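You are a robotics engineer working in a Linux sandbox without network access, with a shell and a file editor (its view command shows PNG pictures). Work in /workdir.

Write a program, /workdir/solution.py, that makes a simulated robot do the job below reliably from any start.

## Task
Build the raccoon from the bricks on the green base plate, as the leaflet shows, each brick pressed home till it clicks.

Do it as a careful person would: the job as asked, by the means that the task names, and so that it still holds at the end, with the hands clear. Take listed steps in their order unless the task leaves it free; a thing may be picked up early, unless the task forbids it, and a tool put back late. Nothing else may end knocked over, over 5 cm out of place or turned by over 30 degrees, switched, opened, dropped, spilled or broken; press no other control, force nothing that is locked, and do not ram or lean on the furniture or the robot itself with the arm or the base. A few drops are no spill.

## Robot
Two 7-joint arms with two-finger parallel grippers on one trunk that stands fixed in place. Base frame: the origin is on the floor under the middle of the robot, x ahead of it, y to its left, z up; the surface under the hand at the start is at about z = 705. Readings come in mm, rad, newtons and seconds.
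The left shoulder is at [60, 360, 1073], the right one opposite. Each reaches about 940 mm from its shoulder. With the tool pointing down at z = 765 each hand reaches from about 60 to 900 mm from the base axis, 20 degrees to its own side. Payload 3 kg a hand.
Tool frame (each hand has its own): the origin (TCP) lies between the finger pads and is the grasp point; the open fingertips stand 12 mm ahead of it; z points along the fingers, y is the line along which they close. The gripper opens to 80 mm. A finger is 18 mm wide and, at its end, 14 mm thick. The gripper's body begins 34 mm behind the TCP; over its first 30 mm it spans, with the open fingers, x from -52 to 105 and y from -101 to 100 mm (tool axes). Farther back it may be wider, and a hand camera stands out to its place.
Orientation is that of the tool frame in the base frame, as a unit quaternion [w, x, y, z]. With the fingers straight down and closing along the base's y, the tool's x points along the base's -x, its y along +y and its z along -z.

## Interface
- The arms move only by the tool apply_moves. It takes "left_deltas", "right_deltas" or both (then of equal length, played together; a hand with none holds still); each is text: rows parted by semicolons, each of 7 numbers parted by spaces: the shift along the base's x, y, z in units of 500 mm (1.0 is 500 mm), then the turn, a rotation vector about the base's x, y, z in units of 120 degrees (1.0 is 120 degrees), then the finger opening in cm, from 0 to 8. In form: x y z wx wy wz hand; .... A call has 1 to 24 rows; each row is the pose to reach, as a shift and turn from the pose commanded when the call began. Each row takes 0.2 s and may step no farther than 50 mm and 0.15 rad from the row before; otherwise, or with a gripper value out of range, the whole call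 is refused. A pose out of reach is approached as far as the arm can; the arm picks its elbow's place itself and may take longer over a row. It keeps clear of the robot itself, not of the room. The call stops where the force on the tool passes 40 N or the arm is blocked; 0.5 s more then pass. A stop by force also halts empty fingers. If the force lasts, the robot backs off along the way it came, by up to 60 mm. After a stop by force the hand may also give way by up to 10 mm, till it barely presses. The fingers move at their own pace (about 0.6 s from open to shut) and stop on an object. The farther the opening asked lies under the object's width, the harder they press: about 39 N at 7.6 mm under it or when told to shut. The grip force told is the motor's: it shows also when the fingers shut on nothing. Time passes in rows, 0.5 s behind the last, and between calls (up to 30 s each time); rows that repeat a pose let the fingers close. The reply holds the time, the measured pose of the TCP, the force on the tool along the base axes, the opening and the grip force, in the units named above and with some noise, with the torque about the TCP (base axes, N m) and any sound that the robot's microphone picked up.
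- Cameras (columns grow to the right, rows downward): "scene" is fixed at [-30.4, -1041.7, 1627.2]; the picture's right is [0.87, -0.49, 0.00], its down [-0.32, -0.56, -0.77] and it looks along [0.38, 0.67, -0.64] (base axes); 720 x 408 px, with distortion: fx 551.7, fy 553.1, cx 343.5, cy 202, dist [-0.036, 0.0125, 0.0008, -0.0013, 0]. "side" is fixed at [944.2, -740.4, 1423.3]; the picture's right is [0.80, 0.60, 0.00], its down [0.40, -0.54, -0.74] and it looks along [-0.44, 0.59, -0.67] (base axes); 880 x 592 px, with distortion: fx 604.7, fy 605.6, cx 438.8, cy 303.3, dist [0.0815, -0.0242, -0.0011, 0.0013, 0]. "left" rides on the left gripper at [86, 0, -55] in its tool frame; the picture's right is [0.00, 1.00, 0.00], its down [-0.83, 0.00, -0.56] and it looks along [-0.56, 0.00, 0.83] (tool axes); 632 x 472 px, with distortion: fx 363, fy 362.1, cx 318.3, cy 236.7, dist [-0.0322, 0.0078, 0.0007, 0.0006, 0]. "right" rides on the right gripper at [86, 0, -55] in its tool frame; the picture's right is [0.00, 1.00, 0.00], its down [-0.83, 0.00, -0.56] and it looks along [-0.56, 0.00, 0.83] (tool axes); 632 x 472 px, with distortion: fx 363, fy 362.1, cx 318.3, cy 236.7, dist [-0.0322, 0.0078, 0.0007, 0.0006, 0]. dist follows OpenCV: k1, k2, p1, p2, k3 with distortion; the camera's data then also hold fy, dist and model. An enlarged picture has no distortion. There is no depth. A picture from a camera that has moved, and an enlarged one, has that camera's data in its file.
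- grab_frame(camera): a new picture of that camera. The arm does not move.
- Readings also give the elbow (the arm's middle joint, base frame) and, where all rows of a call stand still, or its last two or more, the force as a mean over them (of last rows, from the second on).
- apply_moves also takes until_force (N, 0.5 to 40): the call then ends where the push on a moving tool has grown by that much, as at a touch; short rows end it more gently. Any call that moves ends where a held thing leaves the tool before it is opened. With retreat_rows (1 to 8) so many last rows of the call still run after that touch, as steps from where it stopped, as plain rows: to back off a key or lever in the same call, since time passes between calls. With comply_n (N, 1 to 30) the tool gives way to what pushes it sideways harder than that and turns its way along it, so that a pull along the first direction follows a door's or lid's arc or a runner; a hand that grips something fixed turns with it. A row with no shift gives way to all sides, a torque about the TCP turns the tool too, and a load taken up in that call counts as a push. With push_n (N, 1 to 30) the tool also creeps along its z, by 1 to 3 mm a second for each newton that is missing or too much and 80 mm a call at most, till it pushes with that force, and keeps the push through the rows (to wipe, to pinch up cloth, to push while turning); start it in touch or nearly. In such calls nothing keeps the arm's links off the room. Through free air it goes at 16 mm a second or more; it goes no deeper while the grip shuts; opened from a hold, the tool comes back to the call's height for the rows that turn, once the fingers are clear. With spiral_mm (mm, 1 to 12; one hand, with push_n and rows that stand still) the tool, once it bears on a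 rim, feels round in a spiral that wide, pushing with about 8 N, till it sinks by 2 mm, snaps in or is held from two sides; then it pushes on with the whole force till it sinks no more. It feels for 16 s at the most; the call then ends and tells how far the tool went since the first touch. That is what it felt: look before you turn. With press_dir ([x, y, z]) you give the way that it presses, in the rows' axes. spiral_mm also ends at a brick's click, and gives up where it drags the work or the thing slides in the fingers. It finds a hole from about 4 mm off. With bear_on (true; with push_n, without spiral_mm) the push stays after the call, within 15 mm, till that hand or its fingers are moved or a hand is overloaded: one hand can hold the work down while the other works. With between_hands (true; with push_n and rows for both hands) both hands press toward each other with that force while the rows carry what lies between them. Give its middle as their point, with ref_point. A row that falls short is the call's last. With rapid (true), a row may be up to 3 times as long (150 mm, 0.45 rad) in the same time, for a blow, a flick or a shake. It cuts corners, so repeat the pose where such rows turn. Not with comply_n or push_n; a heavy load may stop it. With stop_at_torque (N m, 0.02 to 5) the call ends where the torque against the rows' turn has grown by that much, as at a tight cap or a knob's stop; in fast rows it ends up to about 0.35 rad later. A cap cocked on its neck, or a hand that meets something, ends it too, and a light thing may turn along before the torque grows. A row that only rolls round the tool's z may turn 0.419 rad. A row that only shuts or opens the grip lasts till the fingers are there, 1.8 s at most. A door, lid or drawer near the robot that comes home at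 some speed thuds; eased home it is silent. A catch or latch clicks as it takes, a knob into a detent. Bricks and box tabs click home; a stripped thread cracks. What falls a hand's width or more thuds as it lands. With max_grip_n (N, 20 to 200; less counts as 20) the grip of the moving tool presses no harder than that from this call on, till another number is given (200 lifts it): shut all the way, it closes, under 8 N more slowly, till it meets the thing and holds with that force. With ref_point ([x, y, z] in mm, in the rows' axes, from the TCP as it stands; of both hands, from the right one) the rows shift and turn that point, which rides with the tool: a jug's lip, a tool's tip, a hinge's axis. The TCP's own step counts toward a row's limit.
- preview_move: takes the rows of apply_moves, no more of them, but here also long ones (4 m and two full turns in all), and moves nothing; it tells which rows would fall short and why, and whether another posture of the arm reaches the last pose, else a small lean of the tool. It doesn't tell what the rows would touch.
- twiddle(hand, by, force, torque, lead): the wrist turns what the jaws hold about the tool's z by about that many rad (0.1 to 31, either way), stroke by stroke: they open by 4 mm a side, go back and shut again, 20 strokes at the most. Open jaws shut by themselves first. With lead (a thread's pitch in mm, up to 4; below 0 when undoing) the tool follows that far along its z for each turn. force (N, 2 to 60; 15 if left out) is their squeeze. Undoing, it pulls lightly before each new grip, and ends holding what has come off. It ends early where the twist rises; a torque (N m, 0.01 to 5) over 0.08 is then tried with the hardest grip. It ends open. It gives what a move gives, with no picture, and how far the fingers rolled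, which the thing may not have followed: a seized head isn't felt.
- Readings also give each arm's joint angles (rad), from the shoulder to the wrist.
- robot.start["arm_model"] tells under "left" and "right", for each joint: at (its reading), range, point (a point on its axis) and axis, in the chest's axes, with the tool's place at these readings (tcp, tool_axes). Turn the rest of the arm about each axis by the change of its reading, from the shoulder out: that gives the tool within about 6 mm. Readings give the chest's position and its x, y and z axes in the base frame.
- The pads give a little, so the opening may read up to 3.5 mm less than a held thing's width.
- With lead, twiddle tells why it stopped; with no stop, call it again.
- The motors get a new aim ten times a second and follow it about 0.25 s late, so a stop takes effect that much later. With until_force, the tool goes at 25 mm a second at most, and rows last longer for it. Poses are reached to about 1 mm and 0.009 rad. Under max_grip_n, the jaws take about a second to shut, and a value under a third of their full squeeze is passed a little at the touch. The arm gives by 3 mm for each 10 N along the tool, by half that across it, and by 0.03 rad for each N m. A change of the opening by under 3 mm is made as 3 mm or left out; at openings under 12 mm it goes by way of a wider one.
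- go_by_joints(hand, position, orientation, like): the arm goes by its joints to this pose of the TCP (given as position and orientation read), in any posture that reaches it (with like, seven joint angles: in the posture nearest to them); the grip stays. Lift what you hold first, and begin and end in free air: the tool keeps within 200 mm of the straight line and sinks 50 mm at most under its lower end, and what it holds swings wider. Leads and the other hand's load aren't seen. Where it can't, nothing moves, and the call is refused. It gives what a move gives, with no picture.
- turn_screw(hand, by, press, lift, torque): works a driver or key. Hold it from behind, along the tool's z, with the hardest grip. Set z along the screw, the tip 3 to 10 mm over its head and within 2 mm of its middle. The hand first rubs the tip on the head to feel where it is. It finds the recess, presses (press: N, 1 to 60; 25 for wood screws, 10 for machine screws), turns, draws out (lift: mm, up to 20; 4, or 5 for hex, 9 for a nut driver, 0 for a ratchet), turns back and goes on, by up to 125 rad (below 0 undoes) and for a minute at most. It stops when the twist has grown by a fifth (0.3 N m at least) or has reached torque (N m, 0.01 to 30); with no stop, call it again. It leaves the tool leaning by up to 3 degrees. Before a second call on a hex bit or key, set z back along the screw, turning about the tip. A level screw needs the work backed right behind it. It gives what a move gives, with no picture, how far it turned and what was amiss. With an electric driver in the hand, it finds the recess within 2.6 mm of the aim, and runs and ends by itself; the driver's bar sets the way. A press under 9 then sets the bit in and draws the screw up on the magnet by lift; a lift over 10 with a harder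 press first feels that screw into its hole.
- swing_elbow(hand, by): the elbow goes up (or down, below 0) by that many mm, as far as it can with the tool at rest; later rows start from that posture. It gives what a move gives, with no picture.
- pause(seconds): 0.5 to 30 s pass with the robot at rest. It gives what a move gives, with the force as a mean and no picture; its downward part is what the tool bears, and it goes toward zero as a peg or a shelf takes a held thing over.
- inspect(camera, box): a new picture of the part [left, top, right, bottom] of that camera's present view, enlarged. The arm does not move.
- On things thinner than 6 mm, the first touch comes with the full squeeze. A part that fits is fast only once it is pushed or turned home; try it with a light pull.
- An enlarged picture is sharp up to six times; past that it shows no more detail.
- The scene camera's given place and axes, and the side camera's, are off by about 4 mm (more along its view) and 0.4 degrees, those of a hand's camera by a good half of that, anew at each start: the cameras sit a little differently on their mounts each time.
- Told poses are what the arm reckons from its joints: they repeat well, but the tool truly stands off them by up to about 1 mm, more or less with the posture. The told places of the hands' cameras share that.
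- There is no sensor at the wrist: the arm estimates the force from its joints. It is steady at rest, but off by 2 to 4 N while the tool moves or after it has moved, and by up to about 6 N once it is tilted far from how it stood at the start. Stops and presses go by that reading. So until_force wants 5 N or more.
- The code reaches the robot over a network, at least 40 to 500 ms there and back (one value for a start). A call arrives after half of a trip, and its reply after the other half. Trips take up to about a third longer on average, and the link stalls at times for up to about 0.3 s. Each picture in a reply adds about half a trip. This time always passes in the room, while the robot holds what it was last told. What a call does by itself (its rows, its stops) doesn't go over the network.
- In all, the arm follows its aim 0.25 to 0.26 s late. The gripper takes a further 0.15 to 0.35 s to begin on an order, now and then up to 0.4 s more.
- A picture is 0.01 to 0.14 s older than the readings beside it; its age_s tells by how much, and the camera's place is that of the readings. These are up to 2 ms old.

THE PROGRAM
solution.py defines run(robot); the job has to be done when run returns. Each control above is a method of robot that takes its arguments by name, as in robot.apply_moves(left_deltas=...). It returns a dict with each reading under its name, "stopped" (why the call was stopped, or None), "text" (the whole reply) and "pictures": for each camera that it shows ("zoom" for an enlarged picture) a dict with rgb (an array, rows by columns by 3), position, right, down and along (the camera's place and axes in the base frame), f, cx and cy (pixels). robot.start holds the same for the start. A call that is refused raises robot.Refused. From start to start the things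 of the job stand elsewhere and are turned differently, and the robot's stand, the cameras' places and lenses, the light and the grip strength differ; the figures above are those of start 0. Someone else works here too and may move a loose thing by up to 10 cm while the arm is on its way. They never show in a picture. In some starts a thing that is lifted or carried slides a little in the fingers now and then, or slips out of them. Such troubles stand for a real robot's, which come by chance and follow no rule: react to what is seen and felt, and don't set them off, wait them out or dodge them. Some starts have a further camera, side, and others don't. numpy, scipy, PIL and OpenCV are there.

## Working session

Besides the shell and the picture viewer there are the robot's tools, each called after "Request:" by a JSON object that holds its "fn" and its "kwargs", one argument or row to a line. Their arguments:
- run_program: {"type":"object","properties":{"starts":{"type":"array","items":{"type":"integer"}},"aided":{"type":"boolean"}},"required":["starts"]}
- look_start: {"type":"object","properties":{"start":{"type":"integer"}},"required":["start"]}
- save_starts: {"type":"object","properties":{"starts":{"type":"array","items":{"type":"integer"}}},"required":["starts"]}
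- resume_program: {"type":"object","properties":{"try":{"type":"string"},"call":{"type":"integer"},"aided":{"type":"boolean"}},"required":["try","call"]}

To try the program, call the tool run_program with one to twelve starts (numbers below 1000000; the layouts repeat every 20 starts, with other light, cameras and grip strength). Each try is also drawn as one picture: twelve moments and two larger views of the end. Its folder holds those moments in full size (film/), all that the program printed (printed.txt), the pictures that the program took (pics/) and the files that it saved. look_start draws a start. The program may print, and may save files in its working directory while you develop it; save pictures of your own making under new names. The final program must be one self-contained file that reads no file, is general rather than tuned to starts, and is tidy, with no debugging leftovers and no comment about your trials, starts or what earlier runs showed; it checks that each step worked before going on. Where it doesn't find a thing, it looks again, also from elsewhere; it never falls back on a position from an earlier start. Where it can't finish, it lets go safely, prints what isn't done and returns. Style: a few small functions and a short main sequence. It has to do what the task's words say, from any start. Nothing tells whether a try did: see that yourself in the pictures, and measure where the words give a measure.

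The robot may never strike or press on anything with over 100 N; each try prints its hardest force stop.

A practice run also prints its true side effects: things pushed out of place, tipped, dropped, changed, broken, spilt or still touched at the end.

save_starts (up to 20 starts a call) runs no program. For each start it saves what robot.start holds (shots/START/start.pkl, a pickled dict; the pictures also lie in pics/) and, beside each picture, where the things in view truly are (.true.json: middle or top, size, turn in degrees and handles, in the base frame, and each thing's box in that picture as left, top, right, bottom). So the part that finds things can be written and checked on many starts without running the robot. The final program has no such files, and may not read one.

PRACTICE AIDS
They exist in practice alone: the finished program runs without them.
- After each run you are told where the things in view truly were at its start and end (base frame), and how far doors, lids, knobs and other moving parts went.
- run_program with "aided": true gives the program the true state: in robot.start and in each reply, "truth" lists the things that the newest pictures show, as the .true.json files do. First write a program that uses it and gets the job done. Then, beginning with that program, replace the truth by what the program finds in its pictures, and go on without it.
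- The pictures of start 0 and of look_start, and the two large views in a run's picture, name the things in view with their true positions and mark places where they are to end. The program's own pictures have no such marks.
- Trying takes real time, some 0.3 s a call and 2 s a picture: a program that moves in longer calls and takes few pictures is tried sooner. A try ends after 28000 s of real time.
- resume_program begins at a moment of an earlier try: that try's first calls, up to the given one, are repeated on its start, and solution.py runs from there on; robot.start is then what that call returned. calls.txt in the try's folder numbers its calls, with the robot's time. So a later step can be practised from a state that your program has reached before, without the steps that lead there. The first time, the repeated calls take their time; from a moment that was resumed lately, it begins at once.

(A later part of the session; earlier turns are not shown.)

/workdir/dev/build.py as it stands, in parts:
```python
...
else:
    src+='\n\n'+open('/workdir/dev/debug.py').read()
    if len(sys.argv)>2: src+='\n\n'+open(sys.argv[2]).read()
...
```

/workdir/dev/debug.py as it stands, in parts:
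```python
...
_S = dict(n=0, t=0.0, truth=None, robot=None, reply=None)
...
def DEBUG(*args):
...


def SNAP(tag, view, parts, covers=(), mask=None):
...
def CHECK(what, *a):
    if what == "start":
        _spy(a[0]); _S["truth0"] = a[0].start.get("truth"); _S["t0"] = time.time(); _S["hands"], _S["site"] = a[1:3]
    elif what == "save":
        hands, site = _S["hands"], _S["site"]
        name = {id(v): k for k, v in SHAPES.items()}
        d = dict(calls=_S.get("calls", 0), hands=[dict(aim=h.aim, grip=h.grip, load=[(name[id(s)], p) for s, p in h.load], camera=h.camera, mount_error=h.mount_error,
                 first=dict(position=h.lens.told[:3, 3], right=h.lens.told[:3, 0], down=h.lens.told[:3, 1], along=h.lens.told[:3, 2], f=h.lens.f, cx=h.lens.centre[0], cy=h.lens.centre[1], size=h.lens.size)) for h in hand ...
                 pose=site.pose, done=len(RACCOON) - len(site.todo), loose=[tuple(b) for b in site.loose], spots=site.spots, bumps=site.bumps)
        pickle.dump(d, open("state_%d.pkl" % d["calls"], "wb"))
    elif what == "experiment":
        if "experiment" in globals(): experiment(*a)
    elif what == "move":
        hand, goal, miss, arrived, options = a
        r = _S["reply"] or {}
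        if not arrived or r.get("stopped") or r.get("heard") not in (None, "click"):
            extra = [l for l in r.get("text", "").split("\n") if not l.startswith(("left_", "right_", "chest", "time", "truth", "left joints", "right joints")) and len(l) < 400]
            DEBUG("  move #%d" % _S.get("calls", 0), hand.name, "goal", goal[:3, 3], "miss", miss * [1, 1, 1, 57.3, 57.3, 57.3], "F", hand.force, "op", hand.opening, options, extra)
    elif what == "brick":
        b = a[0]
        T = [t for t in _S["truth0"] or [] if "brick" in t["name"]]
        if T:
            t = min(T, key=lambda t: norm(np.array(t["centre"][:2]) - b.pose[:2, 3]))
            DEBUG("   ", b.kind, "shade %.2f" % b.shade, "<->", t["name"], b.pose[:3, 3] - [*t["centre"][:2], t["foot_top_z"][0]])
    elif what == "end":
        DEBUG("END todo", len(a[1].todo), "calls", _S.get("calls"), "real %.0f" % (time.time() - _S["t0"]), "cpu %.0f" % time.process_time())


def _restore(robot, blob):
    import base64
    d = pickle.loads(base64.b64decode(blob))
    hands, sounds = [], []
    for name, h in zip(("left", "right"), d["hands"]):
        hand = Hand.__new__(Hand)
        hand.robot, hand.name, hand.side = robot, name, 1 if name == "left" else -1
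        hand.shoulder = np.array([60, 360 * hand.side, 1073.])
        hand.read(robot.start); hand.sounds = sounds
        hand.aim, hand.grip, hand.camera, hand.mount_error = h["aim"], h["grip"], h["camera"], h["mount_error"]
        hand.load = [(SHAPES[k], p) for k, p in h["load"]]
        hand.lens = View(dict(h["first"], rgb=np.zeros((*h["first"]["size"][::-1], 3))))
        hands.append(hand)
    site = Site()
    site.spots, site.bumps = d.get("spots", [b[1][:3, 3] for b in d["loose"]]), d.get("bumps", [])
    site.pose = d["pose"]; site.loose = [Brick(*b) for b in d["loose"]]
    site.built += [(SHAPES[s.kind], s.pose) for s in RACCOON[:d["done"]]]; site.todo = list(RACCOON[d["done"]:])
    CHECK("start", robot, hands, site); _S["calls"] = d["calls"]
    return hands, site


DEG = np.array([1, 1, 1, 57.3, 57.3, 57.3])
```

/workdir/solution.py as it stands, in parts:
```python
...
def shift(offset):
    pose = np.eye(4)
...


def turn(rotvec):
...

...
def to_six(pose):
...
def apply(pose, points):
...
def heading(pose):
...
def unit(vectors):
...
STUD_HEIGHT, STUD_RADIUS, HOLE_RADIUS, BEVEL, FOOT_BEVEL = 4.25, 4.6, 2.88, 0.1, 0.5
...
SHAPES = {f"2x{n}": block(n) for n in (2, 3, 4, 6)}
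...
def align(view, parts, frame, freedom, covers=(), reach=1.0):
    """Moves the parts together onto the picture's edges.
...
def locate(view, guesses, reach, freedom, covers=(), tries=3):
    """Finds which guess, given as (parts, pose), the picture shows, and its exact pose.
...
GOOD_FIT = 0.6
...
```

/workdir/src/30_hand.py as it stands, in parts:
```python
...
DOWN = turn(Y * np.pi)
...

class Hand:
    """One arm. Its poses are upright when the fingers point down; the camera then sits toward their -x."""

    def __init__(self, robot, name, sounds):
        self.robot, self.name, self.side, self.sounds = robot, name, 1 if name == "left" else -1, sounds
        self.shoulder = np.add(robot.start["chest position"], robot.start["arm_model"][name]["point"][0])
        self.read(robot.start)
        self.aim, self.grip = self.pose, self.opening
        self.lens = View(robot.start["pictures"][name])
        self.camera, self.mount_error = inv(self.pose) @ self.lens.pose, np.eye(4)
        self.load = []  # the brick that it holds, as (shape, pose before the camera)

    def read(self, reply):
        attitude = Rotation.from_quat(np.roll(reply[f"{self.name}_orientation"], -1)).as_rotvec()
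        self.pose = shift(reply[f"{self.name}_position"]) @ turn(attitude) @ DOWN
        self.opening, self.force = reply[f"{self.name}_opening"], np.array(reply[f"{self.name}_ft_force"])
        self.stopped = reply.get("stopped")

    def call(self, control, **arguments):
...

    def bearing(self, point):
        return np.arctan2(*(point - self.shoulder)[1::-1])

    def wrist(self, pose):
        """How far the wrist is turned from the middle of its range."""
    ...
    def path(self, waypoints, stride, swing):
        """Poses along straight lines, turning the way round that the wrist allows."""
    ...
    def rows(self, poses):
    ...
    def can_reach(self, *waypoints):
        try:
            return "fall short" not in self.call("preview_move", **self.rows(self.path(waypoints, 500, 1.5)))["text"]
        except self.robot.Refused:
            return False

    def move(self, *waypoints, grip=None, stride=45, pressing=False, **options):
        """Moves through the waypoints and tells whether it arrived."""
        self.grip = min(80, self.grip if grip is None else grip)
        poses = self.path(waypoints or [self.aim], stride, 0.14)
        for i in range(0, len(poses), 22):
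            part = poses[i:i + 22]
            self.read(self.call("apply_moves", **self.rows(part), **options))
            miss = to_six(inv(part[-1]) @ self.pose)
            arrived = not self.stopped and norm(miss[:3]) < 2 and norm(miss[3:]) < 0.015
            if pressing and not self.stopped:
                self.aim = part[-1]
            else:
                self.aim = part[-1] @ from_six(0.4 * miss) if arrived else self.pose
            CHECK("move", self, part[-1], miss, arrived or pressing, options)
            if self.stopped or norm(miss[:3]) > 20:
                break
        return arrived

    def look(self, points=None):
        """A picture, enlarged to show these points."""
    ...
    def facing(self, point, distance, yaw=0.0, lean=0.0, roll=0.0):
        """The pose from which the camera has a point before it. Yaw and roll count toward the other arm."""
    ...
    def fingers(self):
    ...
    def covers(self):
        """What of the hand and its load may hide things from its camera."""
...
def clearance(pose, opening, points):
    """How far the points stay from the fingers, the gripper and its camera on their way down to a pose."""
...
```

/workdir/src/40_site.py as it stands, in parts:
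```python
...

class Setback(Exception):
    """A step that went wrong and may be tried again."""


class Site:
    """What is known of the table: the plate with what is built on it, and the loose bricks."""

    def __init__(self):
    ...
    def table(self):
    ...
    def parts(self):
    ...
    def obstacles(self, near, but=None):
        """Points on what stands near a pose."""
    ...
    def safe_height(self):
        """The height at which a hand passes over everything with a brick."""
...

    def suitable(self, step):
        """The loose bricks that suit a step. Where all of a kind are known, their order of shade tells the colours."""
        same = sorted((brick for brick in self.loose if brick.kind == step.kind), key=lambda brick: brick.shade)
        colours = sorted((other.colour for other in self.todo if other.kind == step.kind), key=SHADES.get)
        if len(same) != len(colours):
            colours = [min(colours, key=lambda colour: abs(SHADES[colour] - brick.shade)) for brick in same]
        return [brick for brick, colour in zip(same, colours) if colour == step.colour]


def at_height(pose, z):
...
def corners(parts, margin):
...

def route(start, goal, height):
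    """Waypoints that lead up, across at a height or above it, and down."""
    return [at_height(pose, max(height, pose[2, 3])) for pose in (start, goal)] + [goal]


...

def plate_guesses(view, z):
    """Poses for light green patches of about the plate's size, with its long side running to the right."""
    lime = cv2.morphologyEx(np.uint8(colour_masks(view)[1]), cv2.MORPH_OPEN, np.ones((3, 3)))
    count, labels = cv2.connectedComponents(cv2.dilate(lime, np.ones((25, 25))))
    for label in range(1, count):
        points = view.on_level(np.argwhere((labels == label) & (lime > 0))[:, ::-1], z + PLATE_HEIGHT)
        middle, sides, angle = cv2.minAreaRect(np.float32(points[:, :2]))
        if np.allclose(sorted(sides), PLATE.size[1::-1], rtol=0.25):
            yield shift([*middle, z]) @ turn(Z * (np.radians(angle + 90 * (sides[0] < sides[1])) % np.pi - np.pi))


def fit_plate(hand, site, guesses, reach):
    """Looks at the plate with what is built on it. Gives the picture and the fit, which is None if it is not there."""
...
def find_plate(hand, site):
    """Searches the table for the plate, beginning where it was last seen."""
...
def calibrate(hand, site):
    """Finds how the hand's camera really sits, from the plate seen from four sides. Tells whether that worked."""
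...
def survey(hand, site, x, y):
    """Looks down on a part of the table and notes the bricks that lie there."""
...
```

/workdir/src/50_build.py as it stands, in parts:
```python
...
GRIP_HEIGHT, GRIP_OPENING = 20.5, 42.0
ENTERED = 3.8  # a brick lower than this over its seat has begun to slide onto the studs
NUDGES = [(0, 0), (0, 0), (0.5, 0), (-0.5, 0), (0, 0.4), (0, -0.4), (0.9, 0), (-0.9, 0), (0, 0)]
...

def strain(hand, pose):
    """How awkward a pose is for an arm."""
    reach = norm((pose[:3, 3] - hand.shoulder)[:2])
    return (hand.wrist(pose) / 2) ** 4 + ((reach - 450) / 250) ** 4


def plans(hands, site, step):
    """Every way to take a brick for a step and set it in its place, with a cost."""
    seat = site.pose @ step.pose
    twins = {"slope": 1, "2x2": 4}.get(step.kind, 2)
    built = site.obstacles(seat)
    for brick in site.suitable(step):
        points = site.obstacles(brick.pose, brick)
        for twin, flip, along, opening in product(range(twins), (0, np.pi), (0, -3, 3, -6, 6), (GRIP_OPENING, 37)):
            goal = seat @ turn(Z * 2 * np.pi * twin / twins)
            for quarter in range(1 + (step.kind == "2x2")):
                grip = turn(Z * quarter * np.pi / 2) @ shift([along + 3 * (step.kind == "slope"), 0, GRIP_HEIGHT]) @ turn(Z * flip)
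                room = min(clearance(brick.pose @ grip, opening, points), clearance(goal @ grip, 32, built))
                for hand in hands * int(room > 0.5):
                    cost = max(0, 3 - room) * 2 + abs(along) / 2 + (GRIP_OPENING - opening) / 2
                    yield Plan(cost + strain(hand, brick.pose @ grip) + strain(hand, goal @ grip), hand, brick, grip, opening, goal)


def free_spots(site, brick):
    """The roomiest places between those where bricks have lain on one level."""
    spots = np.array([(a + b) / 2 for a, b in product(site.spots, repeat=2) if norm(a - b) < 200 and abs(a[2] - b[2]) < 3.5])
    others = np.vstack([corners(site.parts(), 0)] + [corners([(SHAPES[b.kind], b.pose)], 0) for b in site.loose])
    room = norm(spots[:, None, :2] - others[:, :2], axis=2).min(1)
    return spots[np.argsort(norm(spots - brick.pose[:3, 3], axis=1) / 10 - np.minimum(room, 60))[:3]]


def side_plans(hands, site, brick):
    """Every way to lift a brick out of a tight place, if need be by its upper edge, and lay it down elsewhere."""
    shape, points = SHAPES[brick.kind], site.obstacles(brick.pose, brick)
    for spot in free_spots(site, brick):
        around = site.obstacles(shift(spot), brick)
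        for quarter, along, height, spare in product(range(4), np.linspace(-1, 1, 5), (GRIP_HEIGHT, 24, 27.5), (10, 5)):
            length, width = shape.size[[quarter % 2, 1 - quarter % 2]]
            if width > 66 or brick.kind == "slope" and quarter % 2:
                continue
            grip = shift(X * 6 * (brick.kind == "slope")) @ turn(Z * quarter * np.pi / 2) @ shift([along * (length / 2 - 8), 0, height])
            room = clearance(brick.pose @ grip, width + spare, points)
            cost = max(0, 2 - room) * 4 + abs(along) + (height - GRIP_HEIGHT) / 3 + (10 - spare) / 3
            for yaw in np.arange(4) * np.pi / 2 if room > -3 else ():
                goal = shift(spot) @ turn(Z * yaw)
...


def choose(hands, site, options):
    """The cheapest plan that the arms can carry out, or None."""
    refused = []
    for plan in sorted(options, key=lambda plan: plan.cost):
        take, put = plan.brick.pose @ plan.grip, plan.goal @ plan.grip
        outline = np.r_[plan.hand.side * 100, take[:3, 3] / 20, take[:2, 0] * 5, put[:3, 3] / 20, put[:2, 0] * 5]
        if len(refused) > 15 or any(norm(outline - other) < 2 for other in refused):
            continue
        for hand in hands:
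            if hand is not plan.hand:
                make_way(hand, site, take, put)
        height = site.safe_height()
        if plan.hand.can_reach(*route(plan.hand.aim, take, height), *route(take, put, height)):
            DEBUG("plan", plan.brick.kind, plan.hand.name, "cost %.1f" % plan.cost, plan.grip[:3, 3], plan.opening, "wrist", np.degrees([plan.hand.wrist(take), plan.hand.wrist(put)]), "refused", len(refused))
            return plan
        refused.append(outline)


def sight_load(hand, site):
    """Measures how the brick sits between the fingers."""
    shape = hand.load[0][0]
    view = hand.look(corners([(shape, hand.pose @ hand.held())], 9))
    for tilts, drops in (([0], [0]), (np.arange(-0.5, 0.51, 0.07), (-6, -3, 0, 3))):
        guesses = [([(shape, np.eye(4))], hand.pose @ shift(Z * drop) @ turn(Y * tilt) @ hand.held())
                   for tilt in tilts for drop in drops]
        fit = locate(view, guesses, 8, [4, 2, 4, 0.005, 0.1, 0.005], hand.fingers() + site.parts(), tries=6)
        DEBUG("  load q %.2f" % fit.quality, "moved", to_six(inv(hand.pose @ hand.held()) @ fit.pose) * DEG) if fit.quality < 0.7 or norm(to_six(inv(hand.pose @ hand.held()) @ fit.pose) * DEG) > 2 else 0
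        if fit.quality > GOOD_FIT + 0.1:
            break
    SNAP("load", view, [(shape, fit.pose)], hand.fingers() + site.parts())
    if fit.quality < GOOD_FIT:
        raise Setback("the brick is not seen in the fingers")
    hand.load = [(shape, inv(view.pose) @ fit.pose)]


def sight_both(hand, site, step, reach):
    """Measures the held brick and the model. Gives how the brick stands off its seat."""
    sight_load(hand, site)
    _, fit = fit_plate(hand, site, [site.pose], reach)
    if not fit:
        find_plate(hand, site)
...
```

```bash
cd /workdir && rm -rf dev/src_v2 && cp -r src dev/src_v2 && python3 - <<'E'
import re
p='/workdir/src/30_hand.py'; s=open(p).read()
s=s.replace('''

class Hand:''','''

class Setback(Exception):
    """A step that went wrong and may be tried again."""


class Hand:''',1)
s=s.replace('''        self.stopped = reply.get("stopped")
''','''        self.joints, self.elbow = reply[f"{self.name}_joint angles"], np.array(reply[f"{self.name}_elbow"])
        self.stopped = reply.get("stopped")
''')
s=s.replace('''    def bearing(self, point):''','''    def outward(self, pose):
        """The level way from the shoulder to a pose."""
        return (pose[:3, 3] - self.shoulder) * [1, 1, 0]

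    def bearing(self, point):''')
s=s.replace('''            if self.stopped or norm(miss[:3]) > 20:
                break
        return arrived
''','''            if self.load and self.opening < 20:
                self.load = []
                raise Setback("the brick slipped out of the fingers")
            if self.stopped or norm(miss[:3]) > 20:
                break
        return arrived

    def relax(self):
        """Turns a wrist back that has flipped over, and raises an elbow that has drifted aside."""
        if abs(self.joints[4]) > 2:
            DEBUG("NOTE flipped", self.name, self.pose[:3, 3], np.array(self.joints))
            goal = shift(60 * Z + 60 * unit(self.outward(self.pose))) @ self.pose
            like = [-self.side * self.bearing(goal[:3, 3]), 0.2, 0, 2.3, 0, 0.7, self.side * self.wrist(goal) - np.pi / 4]
            attitude = np.roll(Rotation.from_matrix((goal @ DOWN)[:3, :3]).as_quat(), 1)
            self.read(self.call("go_by_joints", hand=self.name, position=goal[:3, 3].tolist(),
                                orientation=attitude.tolist(), like=np.array(like).tolist()))
            self.aim = self.pose
        if abs(np.cross(unit(self.outward(self.pose)), self.elbow - self.shoulder)[2]) > 100:
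            DEBUG("NOTE elbow", self.name, self.pose[:3, 3], self.elbow, np.array(self.joints))
            self.read(self.call("swing_elbow", hand=self.name, by=150))
            DEBUG("NOTE  now", self.name, self.pose[:3, 3], self.elbow, np.array(self.joints))
''')
s=s.replace('''self.rows(self.path(waypoints, 500, 1.5))''','''self.rows(self.path(waypoints, 120, 0.7))''')
open(p,'w').write(s)

p='/workdir/src/40_site.py'; s=open(p).read()
s=s.replace('''class Setback(Exception):
    """A step that went wrong and may be tried again."""


''','')
a=s.index('def route('); b=s.index('def plate_guesses')
s=s[:a]+'''def way_up(hand, site, pose):
    """Waypoints from a pose up to the travelling height. Close to its shoulder an arm has to stay low."""
    low, outward = at_height(pose, max(pose[2, 3], site.table() + 60)), hand.outward(pose)
    outer = shift(unit(outward) * max(0, 330 - norm(outward))) @ low
    return [low, outer, at_height(outer, max(low[2, 3], site.safe_height()))]


def reachable(hand, site, goal):
    return hand.can_reach(way_up(hand, site, hand.aim)[-1], *way_up(hand, site, goal)[::-1], goal)


def travel(hand, site, goal, grip=None):
    """Goes up, across and down to a goal. Tells whether it arrived."""
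    if not hand.move(*way_up(hand, site, hand.aim)) and hand.stopped:
        return False
    hand.relax()
    return hand.move(*way_up(hand, site, goal)[::-1], goal, grip=grip)


def make_way(hand, site, *places):
    """Takes a hand up and out to its own side, away from the plate and from these places."""
    plate, *others = [hand.side * pose[1, 3] for pose in (np.eye(4) if site.pose is None else site.pose, *places)]
    goal = shift([420, hand.side * min(max([plate, *others]) + 430, plate + 600), site.table() + 290])
    if norm((goal - hand.pose)[:3, 3]) > 40:
        travel(hand, site, goal)


def overlook(hand, site, x, y, distance=430):
    """Brings the camera above a spot, looking down as steeply as the arm's reach allows."""
    for lean in (0.6, 0.3, 0, -0.3):
        goal = hand.facing(np.array([x, y, site.table()]), distance, hand.side * hand.bearing([x, y, 0]) / 2, lean)
        goal = at_height(goal, max(goal[2, 3], site.safe_height()))
        if reachable(hand, site, goal):
            break
    travel(hand, site, goal)


'''+s[b:]
s=s.replace('''    def suitable(self, step):''','''    def lacks(self, kind):
        """How many bricks of a kind that are still to be built in have not been found."""
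        return sum(step.kind == kind for step in self.todo) - sum(brick.kind == kind for brick in self.loose)

    def suitable(self, step):''')
s+='''

def search(hands, site, kinds):
    """Surveys one part of the table after another until no brick of these kinds is lacking."""
    for x, y in ((40, 320), (40, -340), (-60, 320), (-60, -340), (0, 0), (140, 320), (140, -340), (40, -480)):
        if all(site.lacks(kind) <= 0 for kind in kinds):
            return
        hand, other = hands if y > 0 else hands[::-1]
        make_way(other, site)
        survey(hand, site, *site.pose[:2, 3] + [x, y])
'''
open(p,'w').write(s)

p='/workdir/src/50_build.py'; s=open(p).read()
a=s.index('def strain('); b=s.index('def plans(')
s=s[:a]+'''def strain(hand, pose):
    """How awkward a pose is for an arm."""
    reach = norm(hand.outward(pose))
    return (hand.wrist(pose) / 2) ** 4 + ((reach - 450) / 250) ** 4 + 10 * (reach < 235) + 5 * (hand.side * pose[1, 3] < -300)


'''+s[b:]
a=s.index('def choose(')
s=s[:a]+'''def choose(hands, site, options):
    """The cheapest plan that the arms can carry out, or None."""
    refused = []
    for plan in sorted(options, key=lambda plan: plan.cost):
        ends = plan.brick.pose @ plan.grip, plan.goal @ plan.grip
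        outline = np.concatenate([[100 * plan.hand.side], *(np.r_[end[:3, 3] / 20, end[:2, 0] * 5] for end in ends)])
        if len(refused) > 15 or any(norm(outline - other) < 2 for other in refused):
            continue
        make_way(hands[plan.hand is hands[0]], site, *ends)
        outer = way_up(plan.hand, site, ends[0])[1]
        if clearance(outer, plan.opening, site.obstacles(outer)) > 5 and all(reachable(plan.hand, site, end) for end in ends):
            DEBUG("plan", plan.brick.kind, plan.hand.name, "cost %.1f" % plan.cost, plan.grip[:3, 3], plan.opening, "wrist", np.degrees([plan.hand.wrist(end) for end in ends]), "r %.0f" % norm(plan.hand.outward(ends[0])), "refused", len(refused))
            return plan
        DEBUG("NOTE refused", plan.hand.name, ends[0][:3, 3], _S["reply"]["text"][:200])
        refused.append(outline)


def sight_load(hand, site):
    """Measures how the brick sits between the fingers. Tells whether it is seen there."""
    shape = hand.load[0][0]
    view = hand.look(corners([(shape, hand.pose @ hand.held())], 9))
    for tilts, drops in (([0], [0]), (np.arange(-0.5, 0.51, 0.07), (-6, -3, 0, 3, 6))):
        guesses = [([(shape, np.eye(4))], hand.pose @ shift(Z * drop) @ turn(Y * tilt) @ hand.held())
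                   for tilt in tilts for drop in drops]
        fit = locate(view, guesses, 8, [4, 2, 4, 0.005, 0.1, 0.005], hand.fingers() + site.parts(), tries=6)
        DEBUG("  load q %.2f" % fit.quality, "moved", to_six(inv(hand.pose @ hand.held()) @ fit.pose) * DEG) if fit.quality < 0.7 or norm(to_six(inv(hand.pose @ hand.held()) @ fit.pose) * DEG) > 2 else 0
        if fit.quality > GOOD_FIT + 0.1:
            break
    SNAP("load", view, [(shape, fit.pose)], hand.fingers() + site.parts())
    held = inv(hand.pose) @ fit.pose
    if len(shape.studs) <= 4 and abs(held[0, 2]) < 0.03:  # on a short brick so small a tilt cannot be told from none
        held[:3, :3] = turn(-Y * held[0, 2])[:3, :3] @ held[:3, :3]
    if fit.quality > GOOD_FIT:
        hand.load = [(shape, inv(hand.camera) @ held)]
    return fit.quality > GOOD_FIT


def sight_model(hand, site, reach):
    """Measures where the plate stands. Gives the picture, or None if it is not near where it was."""
    view, fit = fit_plate(hand, site, [site.pose], reach)
    if fit:
        DEBUG("  plate moved", to_six(inv(site.pose) @ fit.pose) * DEG) if norm(to_six(inv(site.pose) @ fit.pose) * DEG) > 5 else 0
        site.pose = fit.pose
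        return view


def take(site, plan):
    """Looks at the plan's brick from close by and grips it."""
    hand, shape = plan.hand, SHAPES[plan.brick.kind]
    if not travel(hand, site, plan.brick.pose @ plan.grip @ shift(Z * 34), grip=plan.opening) and hand.stopped:
        raise Setback("the hand met something on its way")
    site.loose = [brick for brick in site.loose if brick is not plan.brick]
    view = hand.look(corners([(shape, plan.brick.pose)], 14))
    fit = locate(view, [([(shape, np.eye(4))], plan.brick.pose)], 7, [5, 5, 3, 0.003, 0.003, 0.1], hand.covers())
    DEBUG("  hover q %.2f" % fit.quality, to_six(inv(plan.brick.pose) @ fit.pose) * DEG, "z %.1f" % fit.pose[2, 3])
    SNAP("hover", view, [(shape, fit.pose)], hand.covers())
    if fit.quality < GOOD_FIT + 0.05:
        raise Setback("the brick is no longer where it was seen")
    goal = fit.pose @ plan.grip
    hand.move(goal @ shift(Z * 22))
    if not hand.move(goal, stride=3, until_force=9):
        tips = product((-6, 0, 6), np.outer((-1, 1), plan.opening / 2 + np.array([4, 8, 12])).ravel(), [-11.5])
        site.bumps.append(apply(hand.pose, list(tips)))
        raise Setback("the fingers met something beside the brick")
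    hand.move(grip=0)
    if abs(hand.opening + 0.8 - abs(plan.grip[:3, 1]) @ shape.size) > 2.5:
        raise Setback("the fingers missed the brick")
    hand.load, site.bumps = [(shape, inv(hand.camera) @ inv(plan.grip))], []


def let_go(hand, opening=GRIP_OPENING, rise=40):
    hand.load = []
    hand.move(shift(-0.3 * np.clip(hand.force[2], 0, 7) * Z) @ hand.pose, pressing=True)
    hand.move(grip=opening)
    hand.move(shift(Z * rise) @ hand.aim)


def lay_down(hand, site, goal):
    """Lays the held brick down loose."""
    travel(hand, site, shift(Z * 34) @ goal @ inv(hand.held()))
    sight_load(hand, site)
    hand.move(shift(Z * 8) @ goal @ inv(hand.held()))
    hand.move(shift(Z * -6) @ goal @ inv(hand.held()), stride=2, until_force=6)
    let_go(hand, hand.opening + 8, 30)


def fetch(hands, site, step):
    """Takes up a brick for a step, moving it out of a tight place first if need be. Gives the hand that has it."""
    search(hands, site, [step.kind])
    plan = choose(hands, site, plans(hands, site, step))
    if plan is None:
        plan = choose(hands, site, [plan for brick in site.suitable(step) for plan in side_plans(hands, site, brick)])
        if plan is None:
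            raise Setback(f"no {step.colour} {step.kind} brick can be taken")
        take(site, plan)
        lay_down(plan.hand, site, plan.goal)
        site.loose.append(plan.brick._replace(pose=plan.goal))
        return None
    take(site, plan)
    shape, place = plan.hand.load[0]
    plan.hand.load = [(shape, place @ inv(plan.goal) @ site.pose @ step.pose)]
    return plan.hand


def press(hand, force, done):
    """Pushes down in small steps until done() or the force is reached. Tells whether done()."""
    start, inward = hand.aim, -unit(hand.outward(hand.pose))
    for depth in np.arange(1, 14) * 1.3:
        if done() or hand.stopped or hand.force[2] > force:
            break
        hand.move(shift(0.04 * hand.force[2] * inward - depth * Z) @ start, pressing=True)  # the arm yields outward
        DEBUG("    press F", hand.force, hand.sounds[-1], "op", hand.opening)
    return done()


def set_down(hand, site, step):
    """Brings the held brick onto its studs, coming in beside its neighbour, and presses it."""
    def over(height, aside=0.0, nudge=(0, 0)):
        return site.pose @ shift([aside, 0, height]) @ step.pose @ inv(hand.held()) @ shift([*nudge, 0])

    def gap():
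        return (hand.pose @ hand.held() - site.pose @ step.pose)[2, 3]

    def done():
        return gap() < (1.5 if hand.clicks() > clicks else -2)

    clicks = hand.clicks()
    travel(hand, site, over(60))
    for reach, way in ((8, [(25, 3), (11, 3), (11, 3)]), (4, [(6.5, 2), (6.5, 0)])):
        if not (sight_load(hand, site) and sight_model(hand, site, reach)):
            raise Setback("the brick or the plate is not where it should be")
        hand.move(*[over(*place) for place in way])
    for nudge in NUDGES:
        hand.move(*[over(6.5, 0, nudge)] * 2, pressing=True)
        hand.move(*[over(-1, 0, nudge)] * 2, stride=1.5, pressing=True)
        DEBUG("    touch F", hand.force, hand.sounds[-1])
        if press(hand, 13, done) and hand.clicks() > clicks:
            return
        sight_load(hand, site)
        sight_model(hand, site, 4)
        DEBUG("  PROBE", step.colour, step.kind, nudge, to_six(inv(site.pose @ step.pose) @ hand.pose @ hand.held()) * DEG, "F", hand.force, "held", to_six(hand.held())[:3])
        if gap() < ENTERED:
            press(hand, 27, done)
            return
    raise Setback("the brick does not find its studs")


def height_over_seat(hand, site):
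    """Looks at the newest brick of the model and gives how high it stands over its seat."""
    view = sight_model(hand, site, 8)
    if view:
        *rest, brick = site.parts()
        motion, quality, _ = align(view, [brick], brick[1], [1, 1, 3, 0.005, 0.005, 0.02], rest + hand.covers(), 2)
        off = to_six(inv(brick[1]) @ motion @ brick[1])
        DEBUG("  VERIFY q %.2f" % quality, off * DEG, "clicks", hand.clicks())
        SNAP("verify", view, [(brick[0], motion @ brick[1])], rest + hand.covers())
        if quality > GOOD_FIT - 0.05 and norm(off[:2]) < 2.5:
            return off[2]
    raise Setback("the brick is not on its studs")


def press_with_fingertips(hand, site):
    shape, pose = site.parts()[-1]
    top, clicks = apply(pose, shape.studs.mean(0) * [0.6, 1, 1]) + Z * (STUD_HEIGHT + 12), hand.clicks()
    touch = shift(top) @ pose @ shift(-pose[:3, :3].T @ pose[:3, 3]) @ turn(Z * np.pi / 2 * round(heading(inv(pose) @ hand.aim) / (np.pi / 2)))
    hand.move(grip=0)
    hand.move(shift(Z * 5) @ touch)
    press(hand, 29, lambda: hand.clicks() > clicks)
    DEBUG("  HARD fingertips", hand.clicks() > clicks, "F", hand.force, "z %.1f" % (hand.pose - touch)[2, 3])
    hand.move(shift(Z * 66) @ touch, grip=GRIP_OPENING)


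def put(hand, site, step):
    """Builds the held brick in, and checks by ear and eye that it is home."""
    clicks = hand.clicks()
    set_down(hand, site, step)
    DEBUG("  SEATED", step.colour, step.kind, hand.clicks() > clicks, "F", hand.force, "held", to_six(hand.held())[:3], "flip", np.sign(hand.held()[0, 0]))
    let_go(hand, rise=70)
    site.built.append((SHAPES[step.kind], step.pose))
    try:
        for presses in range(4):
            if height_over_seat(hand, site) < 1.6 and (hand.clicks() > clicks or presses == 3):
                site.todo.pop(0)
                return
            press_with_fingertips(hand, site)
        raise Setback("the brick does not go home")
    except Setback:
        site.built.pop()
        raise


def recover(hands, site):
    """After a setback: finds the plate anew, lays down what is held and looks where the trouble was."""
    hand = max(hands, key=lambda hand: hand.last_move)
    where = hand.pose[:2, 3]
    if hand.load:
        find_plate(hand, site)
        spot = free_spots(site, hand.pose)[0]
        lay_down(hand, site, shift(spot) @ turn(Z * heading(hand.pose @ hand.held())))
        where = spot[:2]
    else:
        hand.move(grip=GRIP_OPENING)
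    survey(hand, site, *where)


def build(hands, site):
    setbacks = 0
    while site.todo:
        CHECK("save")
        step = site.todo[0]
        try:
            hand = fetch(hands, site, step)
            if hand:
                put(hand, site, step)
        except Setback as setback:
            DEBUG("SETBACK", setback)
            setbacks += 1
            if setbacks > 12:
                raise
            recover(hands, site)


def run(robot):
    sounds, site = [], Site()
    hands = [Hand(robot, name, sounds) for name in ("left", "right")]
    CHECK("start", robot, hands, site)
    try:
        make_way(hands[1], site)
        find_plate(hands[0], site)
        for hand in hands:
            if not any(calibrate(hand, site) for _ in range(3)):
                raise Setback("the hand's camera does not make out the plate")
            make_way(hand, site)
        search(hands, site, SHAPES)
        DEBUG("LOOSE", len(site.loose), " ".join("%s:%.2f" % (b.kind, b.shade) for b in site.loose))
        site.spots = [brick.pose[:3, 3] for brick in site.loose]
        build(hands, site)
    except Setback as setback:
        print("Not done:", setback)
    for hand in hands:
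        make_way(hand, site)
    CHECK("end", robot, site)
'''
s=s.replace('def free_spots(site, brick):','def free_spots(site, near):').replace('norm(spots - brick.pose[:3, 3], axis=1)','norm(spots - near[:3, 3], axis=1)').replace('in free_spots(site, brick):','in free_spots(site, brick.pose):')
s=s.replace('touch = shift(top) @ pose @ shift(-pose[:3, :3].T @ pose[:3, 3]) @ turn(Z * np.pi / 2 * round(heading(inv(pose) @ hand.aim) / (np.pi / 2)))','touch = shift(top) @ turn(Z * heading(hand.aim))')
open(p,'w').write(s)
p='/workdir/src/30_hand.py'; s=open(p).read()
s=s.replace('''        self.aim, self.grip = self.pose, self.opening
''','''        self.aim, self.grip, self.last_move = self.pose, self.opening, 0
''')
s=s.replace('''        self.grip = min(80, self.grip if grip is None else grip)
''','''        self.grip, self.last_move = min(80, self.grip if grip is None else grip), len(self.sounds)
''')
open(p,'w').write(s)
p='/workdir/dev/debug.py'; s=open(p).read()
s=s.replace('hand.read(robot.start); hand.sounds = sounds','hand.read(robot.start); hand.sounds = sounds; hand.last_move = 0')
s=s.replace('''        r = _S["reply"] or {}
''','''        r = _S["reply"] or {}
        off = np.cross(unit(hand.outward(hand.pose)), hand.elbow - hand.shoulder)[2]
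        with open("posture.txt", "a") as f: print(_S.get("calls", 0), hand.name, hand.pose[:3, 3].round(), "wrist %.0f" % np.degrees(hand.wrist(hand.pose)), "off %.0f" % off, hand.elbow.round(), np.array(hand.joints), file=f)
''')
open(p,'w').write(s)
E
python3 dev/build.py dev && python3 -m pyflakes solution.py 2>/dev/null | head
```

```text
dev 1087 lines; longest 246
```

Request:
{"fn": "run_program", "kwargs": {
  "starts": [1,8,10,9,12,11]
}}

```text
start 1: the program ran to its end; ended at 1262 s after 1363 calls; force stops 0; side effects: none; picture: runs/020_start1/film.png
truly, at the start (base frame, mm): light green base plate middle [429.0, -176.0, 710.0], turned -2.0 degrees; black two-by-three brick middle [442.0, 117.0, 723.0], turned 90.0 degrees; black two-by-three brick middle [406.0, -464.0, 723.0], turned -91.0 degrees; black two-by-two brick middle [463.0, -460.0, 723.0], turned -125.0 degrees; grey two-by-six brick middle [523.0, -508.0, 723.0], turned 98.0 degrees; white two-by-two brick middle [513.0, 51.0, 723.0], turned 85.0 degrees; white two-by-two brick middle [515.0, 225.0, 723.0], turned 85.0 degrees; grey two-by-two sloped brick middle [350.0, -694.0, 717.0], turned -99.0 degrees; grey two-by-two sloped brick middle [336.0, -446.0, 723.0], turned -111.0 degrees; black two-by-two sloped brick middle [370.0, 92.0, 723.0], turned 90.0 degrees; white two-by-four brick middle [443.0, 210.0, 723.0], turned -90.0 degrees; black two-by-six brick middle [374.0, 202.0, 723.0], turned -92.0 degrees; grey two-by-four brick middle [511.0, 139.0, 723.0], turned 90.0 degrees; black two-by-two sloped brick middle [354.0, -584.0, 723.0], turned 91.0 degrees; black two-by-two sloped brick middle [527.0, -609.0, 723.0], turned 14.0 degrees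; blue stacking ring middle [635.0, -420.0, 714.0], turned -90.0 degrees
truly, at the end (base frame, mm): light green base plate middle [429.0, -176.0, 710.0], turned -2.0 degrees; black two-by-three brick middle [381.0, -183.0, 723.0], turned 88.0 degrees; black two-by-three brick middle [443.0, -202.0, 727.0], turned -89.0 degrees; black two-by-two brick middle [463.0, -460.0, 723.0], turned -125.0 degrees; grey two-by-six brick middle [523.0, -508.0, 723.0], turned 98.0 degrees; white two-by-two brick middle [513.0, 51.0, 723.0], turned 85.0 degrees; white two-by-two brick middle [515.0, 225.0, 723.0], turned 85.0 degrees; grey two-by-two sloped brick middle [350.0, -694.0, 717.0], turned -99.0 degrees; grey two-by-two sloped brick middle [336.0, -446.0, 723.0], turned -111.0 degrees; black two-by-two sloped brick middle [370.0, 92.0, 723.0], turned 90.0 degrees; white two-by-four brick middle [443.0, 210.0, 723.0], turned -90.0 degrees; black two-by-six brick middle [374.0, 202.0, 723.0], turned -92.0 degrees; grey two-by-four brick middle [511.0, 139.0, 723.0], turned 90.0 degrees; black two-by-two sloped brick middle [354.0, -584.0, 723.0], turned 91.0 degrees; black two-by-two sloped brick middle [527.0, -609.0, 723.0], turned 14.0 degrees; wooden play tray middle [435.0, -500.0, 712.0], turned -90.0 degrees
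truly, parts that move: left birch drawer slides from 0 (shut) to 304 (open) mm: 0 at the start, 0 to 0 on the way, 0 at the end; shape sorter lid turns from 0 (shut) to 115 (open) degrees: -0 at the start, -0 to -0 on the way, -0 at the end
Not done: no black 2x3 brick can be taken

start 8: the program ran to its end; ended at 535 s after 471 calls; force stops 0; side effects: none; picture: runs/020_start8/film.png
truly, at the start (base frame, mm): light green base plate middle [319.0, -172.0, 710.0], turned -59.0 degrees; black two-by-three brick middle [352.0, 130.0, 723.0], turned 90.0 degrees; black two-by-three brick middle [292.0, -520.0, 723.0], turned -11.0 degrees; black two-by-two brick middle [466.0, -559.0, 723.0], turned 80.0 degrees; grey two-by-six brick middle [377.0, -392.0, 723.0], turned 91.0 degrees; white two-by-two brick middle [425.0, 64.0, 723.0], turned 85.0 degrees; white two-by-two brick middle [425.0, 238.0, 723.0], turned 85.0 degrees; grey two-by-two sloped brick middle [365.0, -561.0, 723.0], turned -55.0 degrees; grey two-by-two sloped brick middle [444.0, -481.0, 723.0], turned -61.0 degrees; black two-by-two sloped brick middle [280.0, 104.0, 723.0], turned 90.0 degrees; white two-by-four brick middle [353.0, 223.0, 723.0], turned -90.0 degrees; black two-by-six brick middle [284.0, 214.0, 723.0], turned -92.0 degrees; grey two-by-four brick middle [421.0, 152.0, 723.0], turned 90.0 degrees; black two-by-two sloped brick middle [348.0, -641.0, 717.0], turned 104.0 degrees; black two-by-two sloped brick middle [299.0, -467.0, 723.0], turned 76.0 degrees; leaflet middle [692.0, -27.0, 838.0], turned -77.0 degrees
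truly, at the end (base frame, mm): light green base plate middle [323.0, -175.0, 710.0], turned -59.0 degrees; black two-by-three brick middle [291.0, -139.0, 723.0], turned 31.0 degrees; black two-by-three brick middle [324.0, -193.0, 723.0], turned 31.0 degrees; black two-by-two brick middle [348.0, -216.0, 723.0], turned -149.0 degrees; grey two-by-six brick middle [315.0, -162.0, 742.0], turned 121.0 degrees; white two-by-two brick middle [348.0, -216.0, 742.0], turned 121.0 degrees; white two-by-two brick middle [315.0, -162.0, 762.0], turned 121.0 degrees; grey two-by-two sloped brick middle [298.0, -134.0, 762.0], turned 121.0 degrees; grey two-by-two sloped brick middle [331.0, -189.0, 762.0], turned -59.0 degrees; black two-by-two sloped brick middle [348.0, -216.0, 761.0], turned 121.0 degrees; white two-by-four brick middle [315.0, -162.0, 781.0], turned -58.0 degrees; black two-by-six brick middle [315.0, -162.0, 800.0], turned -58.0 degrees; grey two-by-four brick middle [315.0, -161.0, 819.0], turned 122.0 degrees; black two-by-two sloped brick middle [306.0, -148.0, 838.0], turned -59.0 degrees; black two-by-two sloped brick middle [323.0, -175.0, 838.0], turned 122.0 degrees; wooden play tray middle [359.0, 142.0, 712.0], turned -91.0 degrees
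truly, parts that move: left birch drawer slides from 0 (shut) to 304 (open) mm: 0 at the start, 0 to 0 on the way, 0 at the end; middle birch drawer slides from 0 (shut) to 304 (open) mm: 0 at the start, 0 to 0 on the way, 0 at the end

start 10: the program ran to its end; ended at 601 s after 484 calls; force stops 0; side effects: none; picture: runs/020_start10/film.png
truly, at the start (base frame, mm): light green base plate middle [372.0, -15.0, 710.0], turned 161.0 degrees; black two-by-three brick middle [417.0, 252.0, 723.0], turned 96.0 degrees; black two-by-three brick middle [354.0, -355.0, 723.0], turned 91.0 degrees; black two-by-two brick middle [347.0, -430.0, 723.0], turned -99.0 degrees; grey two-by-six brick middle [417.0, -335.0, 723.0], turned 67.0 degrees; white two-by-two brick middle [495.0, 193.0, 723.0], turned 90.0 degrees; white two-by-two brick middle [480.0, 366.0, 723.0], turned 91.0 degrees; grey two-by-two sloped brick middle [506.0, -334.0, 723.0], turned 74.0 degrees; grey two-by-two sloped brick middle [484.0, -419.0, 723.0], turned 16.0 degrees; black two-by-two sloped brick middle [348.0, 219.0, 723.0], turned 96.0 degrees; white two-by-four brick middle [409.0, 344.0, 723.0], turned -84.0 degrees; black two-by-six brick middle [342.0, 329.0, 723.0], turned -86.0 degrees; grey two-by-four brick middle [484.0, 280.0, 723.0], turned 95.0 degrees; black two-by-two sloped brick middle [375.0, -529.0, 717.0], turned 118.0 degrees; black two-by-two sloped brick middle [353.0, -256.0, 723.0], turned 6.0 degrees; wooden play tray middle [422.0, 264.0, 712.0], turned -86.0 degrees
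truly, at the end (base frame, mm): light green base plate middle [374.0, -16.0, 710.0], turned 161.0 degrees; black two-by-three brick middle [326.0, -8.0, 723.0], turned 71.0 degrees; black two-by-three brick middle [387.0, -28.0, 723.0], turned 71.0 degrees; black two-by-two brick middle [419.0, -31.0, 723.0], turned 71.0 degrees; grey two-by-six brick middle [359.0, -10.0, 742.0], turned 161.0 degrees; white two-by-two brick middle [419.0, -31.0, 742.0], turned 161.0 degrees; white two-by-two brick middle [359.0, -10.0, 761.0], turned 71.0 degrees; grey two-by-two sloped brick middle [389.0, -21.0, 762.0], turned -19.0 degrees; grey two-by-two sloped brick middle [329.0, 0.0, 761.0], turned 161.0 degrees; black two-by-two sloped brick middle [419.0, -31.0, 762.0], turned 161.0 degrees; white two-by-four brick middle [359.0, -10.0, 781.0], turned -19.0 degrees; black two-by-six brick middle [359.0, -10.0, 800.0], turned -19.0 degrees; grey two-by-four brick middle [359.0, -10.0, 819.0], turned 161.0 degrees; black two-by-two sloped brick middle [344.0, -5.0, 838.0], turned -19.0 degrees; black two-by-two sloped brick middle [374.0, -15.0, 838.0], turned 161.0 degrees; wooden play tray middle [435.0, -350.0, 712.0], turned -90.0 degrees
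truly, parts that move: left birch drawer slides from 0 (shut) to 304 (open) mm: 0 at the start, 0 to 0 on the way, 0 at the end; middle birch drawer slides from 0 (shut) to 304 (open) mm: 0 at the start, 0 to 0 on the way, 0 at the end

start 9: the program ran to its end; ended at 619 s after 484 calls; force stops 0; side effects: none; picture: runs/020_start9/film.png
truly, at the start (base frame, mm): light green base plate middle [446.0, -80.0, 710.0], turned -46.0 degrees; black two-by-three brick middle [439.0, 183.0, 723.0], turned 89.0 degrees; black two-by-three brick middle [420.0, -462.0, 723.0], turned 116.0 degrees; black two-by-two brick middle [353.0, -354.0, 723.0], turned 128.0 degrees; grey two-by-six brick middle [425.0, -309.0, 723.0], turned 95.0 degrees; white two-by-two brick middle [510.0, 115.0, 723.0], turned 84.0 degrees; white two-by-two brick middle [514.0, 289.0, 723.0], turned 84.0 degrees; grey two-by-two sloped brick middle [480.0, -416.0, 723.0], turned 115.0 degrees; grey two-by-two sloped brick middle [534.0, -388.0, 723.0], turned -90.0 degrees; black two-by-two sloped brick middle [367.0, 158.0, 723.0], turned 89.0 degrees; white two-by-four brick middle [442.0, 275.0, 723.0], turned -91.0 degrees; black two-by-six brick middle [373.0, 268.0, 723.0], turned -93.0 degrees; grey two-by-four brick middle [509.0, 203.0, 723.0], turned 89.0 degrees; black two-by-two sloped brick middle [347.0, -409.0, 723.0], turned -96.0 degrees; black two-by-two sloped brick middle [354.0, -282.0, 723.0], turned -89.0 degrees; blue stacking ring middle [635.0, -270.0, 714.0], turned -90.0 degrees
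truly, at the end (base frame, mm): light green base plate middle [454.0, -78.0, 710.0], turned -46.0 degrees; black two-by-three brick middle [415.0, -50.0, 723.0], turned 44.0 degrees; black two-by-three brick middle [459.0, -95.0, 723.0], turned 44.0 degrees; black two-by-two brick middle [487.0, -113.0, 723.0], turned -136.0 degrees; grey two-by-six brick middle [443.0, -67.0, 742.0], turned 134.0 degrees; white two-by-two brick middle [488.0, -113.0, 742.0], turned 134.0 degrees; white two-by-two brick middle [443.0, -67.0, 762.0], turned 134.0 degrees; grey two-by-two sloped brick middle [421.0, -44.0, 762.0], turned 134.0 degrees; grey two-by-two sloped brick middle [465.0, -90.0, 761.0], turned -46.0 degrees; black two-by-two sloped brick middle [488.0, -113.0, 762.0], turned 134.0 degrees; white two-by-four brick middle [443.0, -67.0, 781.0], turned -46.0 degrees; black two-by-six brick middle [443.0, -67.0, 800.0], turned -46.0 degrees; grey two-by-four brick middle [443.0, -67.0, 819.0], turned 134.0 degrees; black two-by-two sloped brick middle [454.0, -79.0, 838.0], turned 134.0 degrees; black two-by-two sloped brick middle [432.0, -56.0, 839.0], turned -46.0 degrees; wooden play tray middle [436.0, -357.0, 712.0], turned -87.0 degrees
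truly, parts that move: left birch drawer slides from 0 (shut) to 304 (open) mm: 0 at the start, 0 to 0 on the way, 0 at the end

start 12: the program ran to its end; ended at 568 s after 466 calls; force stops 0; side effects: none; picture: runs/020_start12/film.png
truly, at the start (base frame, mm): light green base plate middle [374.0, -1.0, 710.0], turned -55.0 degrees; black two-by-three brick middle [422.0, 261.0, 723.0], turned 90.0 degrees; black two-by-three brick middle [410.0, -298.0, 723.0], turned -58.0 degrees; black two-by-two brick middle [367.0, -410.0, 723.0], turned -142.0 degrees; grey two-by-six brick middle [506.0, -263.0, 723.0], turned -138.0 degrees; white two-by-two brick middle [494.0, 195.0, 723.0], turned 85.0 degrees; white two-by-two brick middle [496.0, 369.0, 723.0], turned 85.0 degrees; grey two-by-two sloped brick middle [454.0, -451.0, 723.0], turned 16.0 degrees; grey two-by-two sloped brick middle [523.0, -416.0, 723.0], turned 51.0 degrees; black two-by-two sloped brick middle [350.0, 236.0, 723.0], turned 90.0 degrees; white two-by-four brick middle [424.0, 354.0, 723.0], turned -90.0 degrees; black two-by-six brick middle [355.0, 346.0, 723.0], turned -92.0 degrees; grey two-by-four brick middle [492.0, 283.0, 723.0], turned 90.0 degrees; black two-by-two sloped brick middle [477.0, -350.0, 723.0], turned -5.0 degrees; black two-by-two sloped brick middle [354.0, -264.0, 723.0], turned -91.0 degrees; wooden play tray middle [429.0, 274.0, 712.0], turned -92.0 degrees
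truly, at the end (base frame, mm): light green base plate middle [376.0, 0.0, 710.0], turned -55.0 degrees; black two-by-three brick middle [342.0, 35.0, 723.0], turned 35.0 degrees; black two-by-three brick middle [378.0, -17.0, 723.0], turned -145.0 degrees; black two-by-two brick middle [403.0, -39.0, 723.0], turned -55.0 degrees; grey two-by-six brick middle [367.0, 13.0, 742.0], turned -55.0 degrees; white two-by-two brick middle [403.0, -39.0, 742.0], turned 125.0 degrees; white two-by-two brick middle [367.0, 13.0, 762.0], turned 35.0 degrees; grey two-by-two sloped brick middle [385.0, -13.0, 761.0], turned -55.0 degrees; grey two-by-two sloped brick middle [348.0, 40.0, 761.0], turned 125.0 degrees; black two-by-two sloped brick middle [376.0, 0.0, 838.0], turned 125.0 degrees; white two-by-four brick middle [367.0, 13.0, 781.0], turned -55.0 degrees; black two-by-six brick middle [367.0, 13.0, 800.0], turned -55.0 degrees; grey two-by-four brick middle [367.0, 13.0, 819.0], turned 125.0 degrees; black two-by-two sloped brick middle [403.0, -39.0, 761.0], turned 125.0 degrees; black two-by-two sloped brick middle [358.0, 27.0, 838.0], turned -55.0 degrees; wooden play tray middle [434.0, -342.0, 712.0], turned -89.0 degrees
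truly, parts that move: left birch drawer slides from 0 (shut) to 304 (open) mm: 0 at the start, 0 to 0 on the way, 0 at the end

start 11: the program ran to its end; ended at 513 s after 478 calls; force stops 0; side effects: none; picture: runs/020_start11/film.png
truly, at the start (base frame, mm): light green base plate middle [416.0, -97.0, 710.0], turned -16.0 degrees; black two-by-three brick middle [455.0, 153.0, 723.0], turned 90.0 degrees; black two-by-three brick middle [403.0, -543.0, 723.0], turned 70.0 degrees; black two-by-two brick middle [550.0, -382.0, 723.0], turned 86.0 degrees; grey two-by-six brick middle [483.0, -385.0, 723.0], turned 90.0 degrees; white two-by-two brick middle [526.0, 86.0, 723.0], turned 84.0 degrees; white two-by-two brick middle [529.0, 260.0, 723.0], turned 85.0 degrees; grey two-by-two sloped brick middle [467.0, -560.0, 723.0], turned -93.0 degrees; grey two-by-two sloped brick middle [548.0, -532.0, 723.0], turned -148.0 degrees; black two-by-two sloped brick middle [382.0, 128.0, 723.0], turned 90.0 degrees; white two-by-four brick middle [456.0, 246.0, 723.0], turned -90.0 degrees; black two-by-six brick middle [388.0, 238.0, 723.0], turned -92.0 degrees; grey two-by-four brick middle [524.0, 174.0, 723.0], turned 89.0 degrees; black two-by-two sloped brick middle [581.0, -427.0, 723.0], turned 179.0 degrees; black two-by-two sloped brick middle [425.0, -370.0, 723.0], turned 84.0 degrees; wooden play tray middle [490.0, -434.0, 712.0], turned -91.0 degrees
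truly, at the end (base frame, mm): light green base plate middle [425.0, -101.0, 710.0], turned -15.0 degrees; black two-by-three brick middle [376.0, -96.0, 723.0], turned 75.0 degrees; black two-by-three brick middle [438.0, -113.0, 723.0], turned 75.0 degrees; black two-by-two brick middle [471.0, -113.0, 723.0], turned 165.0 degrees; grey two-by-six brick middle [409.0, -97.0, 742.0], turned 165.0 degrees; white two-by-two brick middle [409.0, -97.0, 762.0], turned 165.0 degrees; white two-by-two brick middle [471.0, -113.0, 742.0], turned 165.0 degrees; grey two-by-two sloped brick middle [440.0, -105.0, 762.0], turned -15.0 degrees; grey two-by-two sloped brick middle [378.0, -89.0, 762.0], turned 165.0 degrees; black two-by-two sloped brick middle [425.0, -100.0, 838.0], turned 166.0 degrees; white two-by-four brick middle [409.0, -97.0, 781.0], turned -15.0 degrees; black two-by-six brick middle [409.0, -97.0, 800.0], turned -15.0 degrees; grey two-by-four brick middle [409.0, -96.0, 819.0], turned 165.0 degrees; black two-by-two sloped brick middle [394.0, -92.0, 838.0], turned -15.0 degrees; black two-by-two sloped brick middle [471.0, -113.0, 761.0], turned 165.0 degrees; wooden play tray middle [490.0, -434.0, 712.0], turned -91.0 degrees
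truly, parts that move: left birch drawer slides from 0 (shut) to 304 (open) mm: 0 at the start, 0 to 0 on the way, 0 at the end
```

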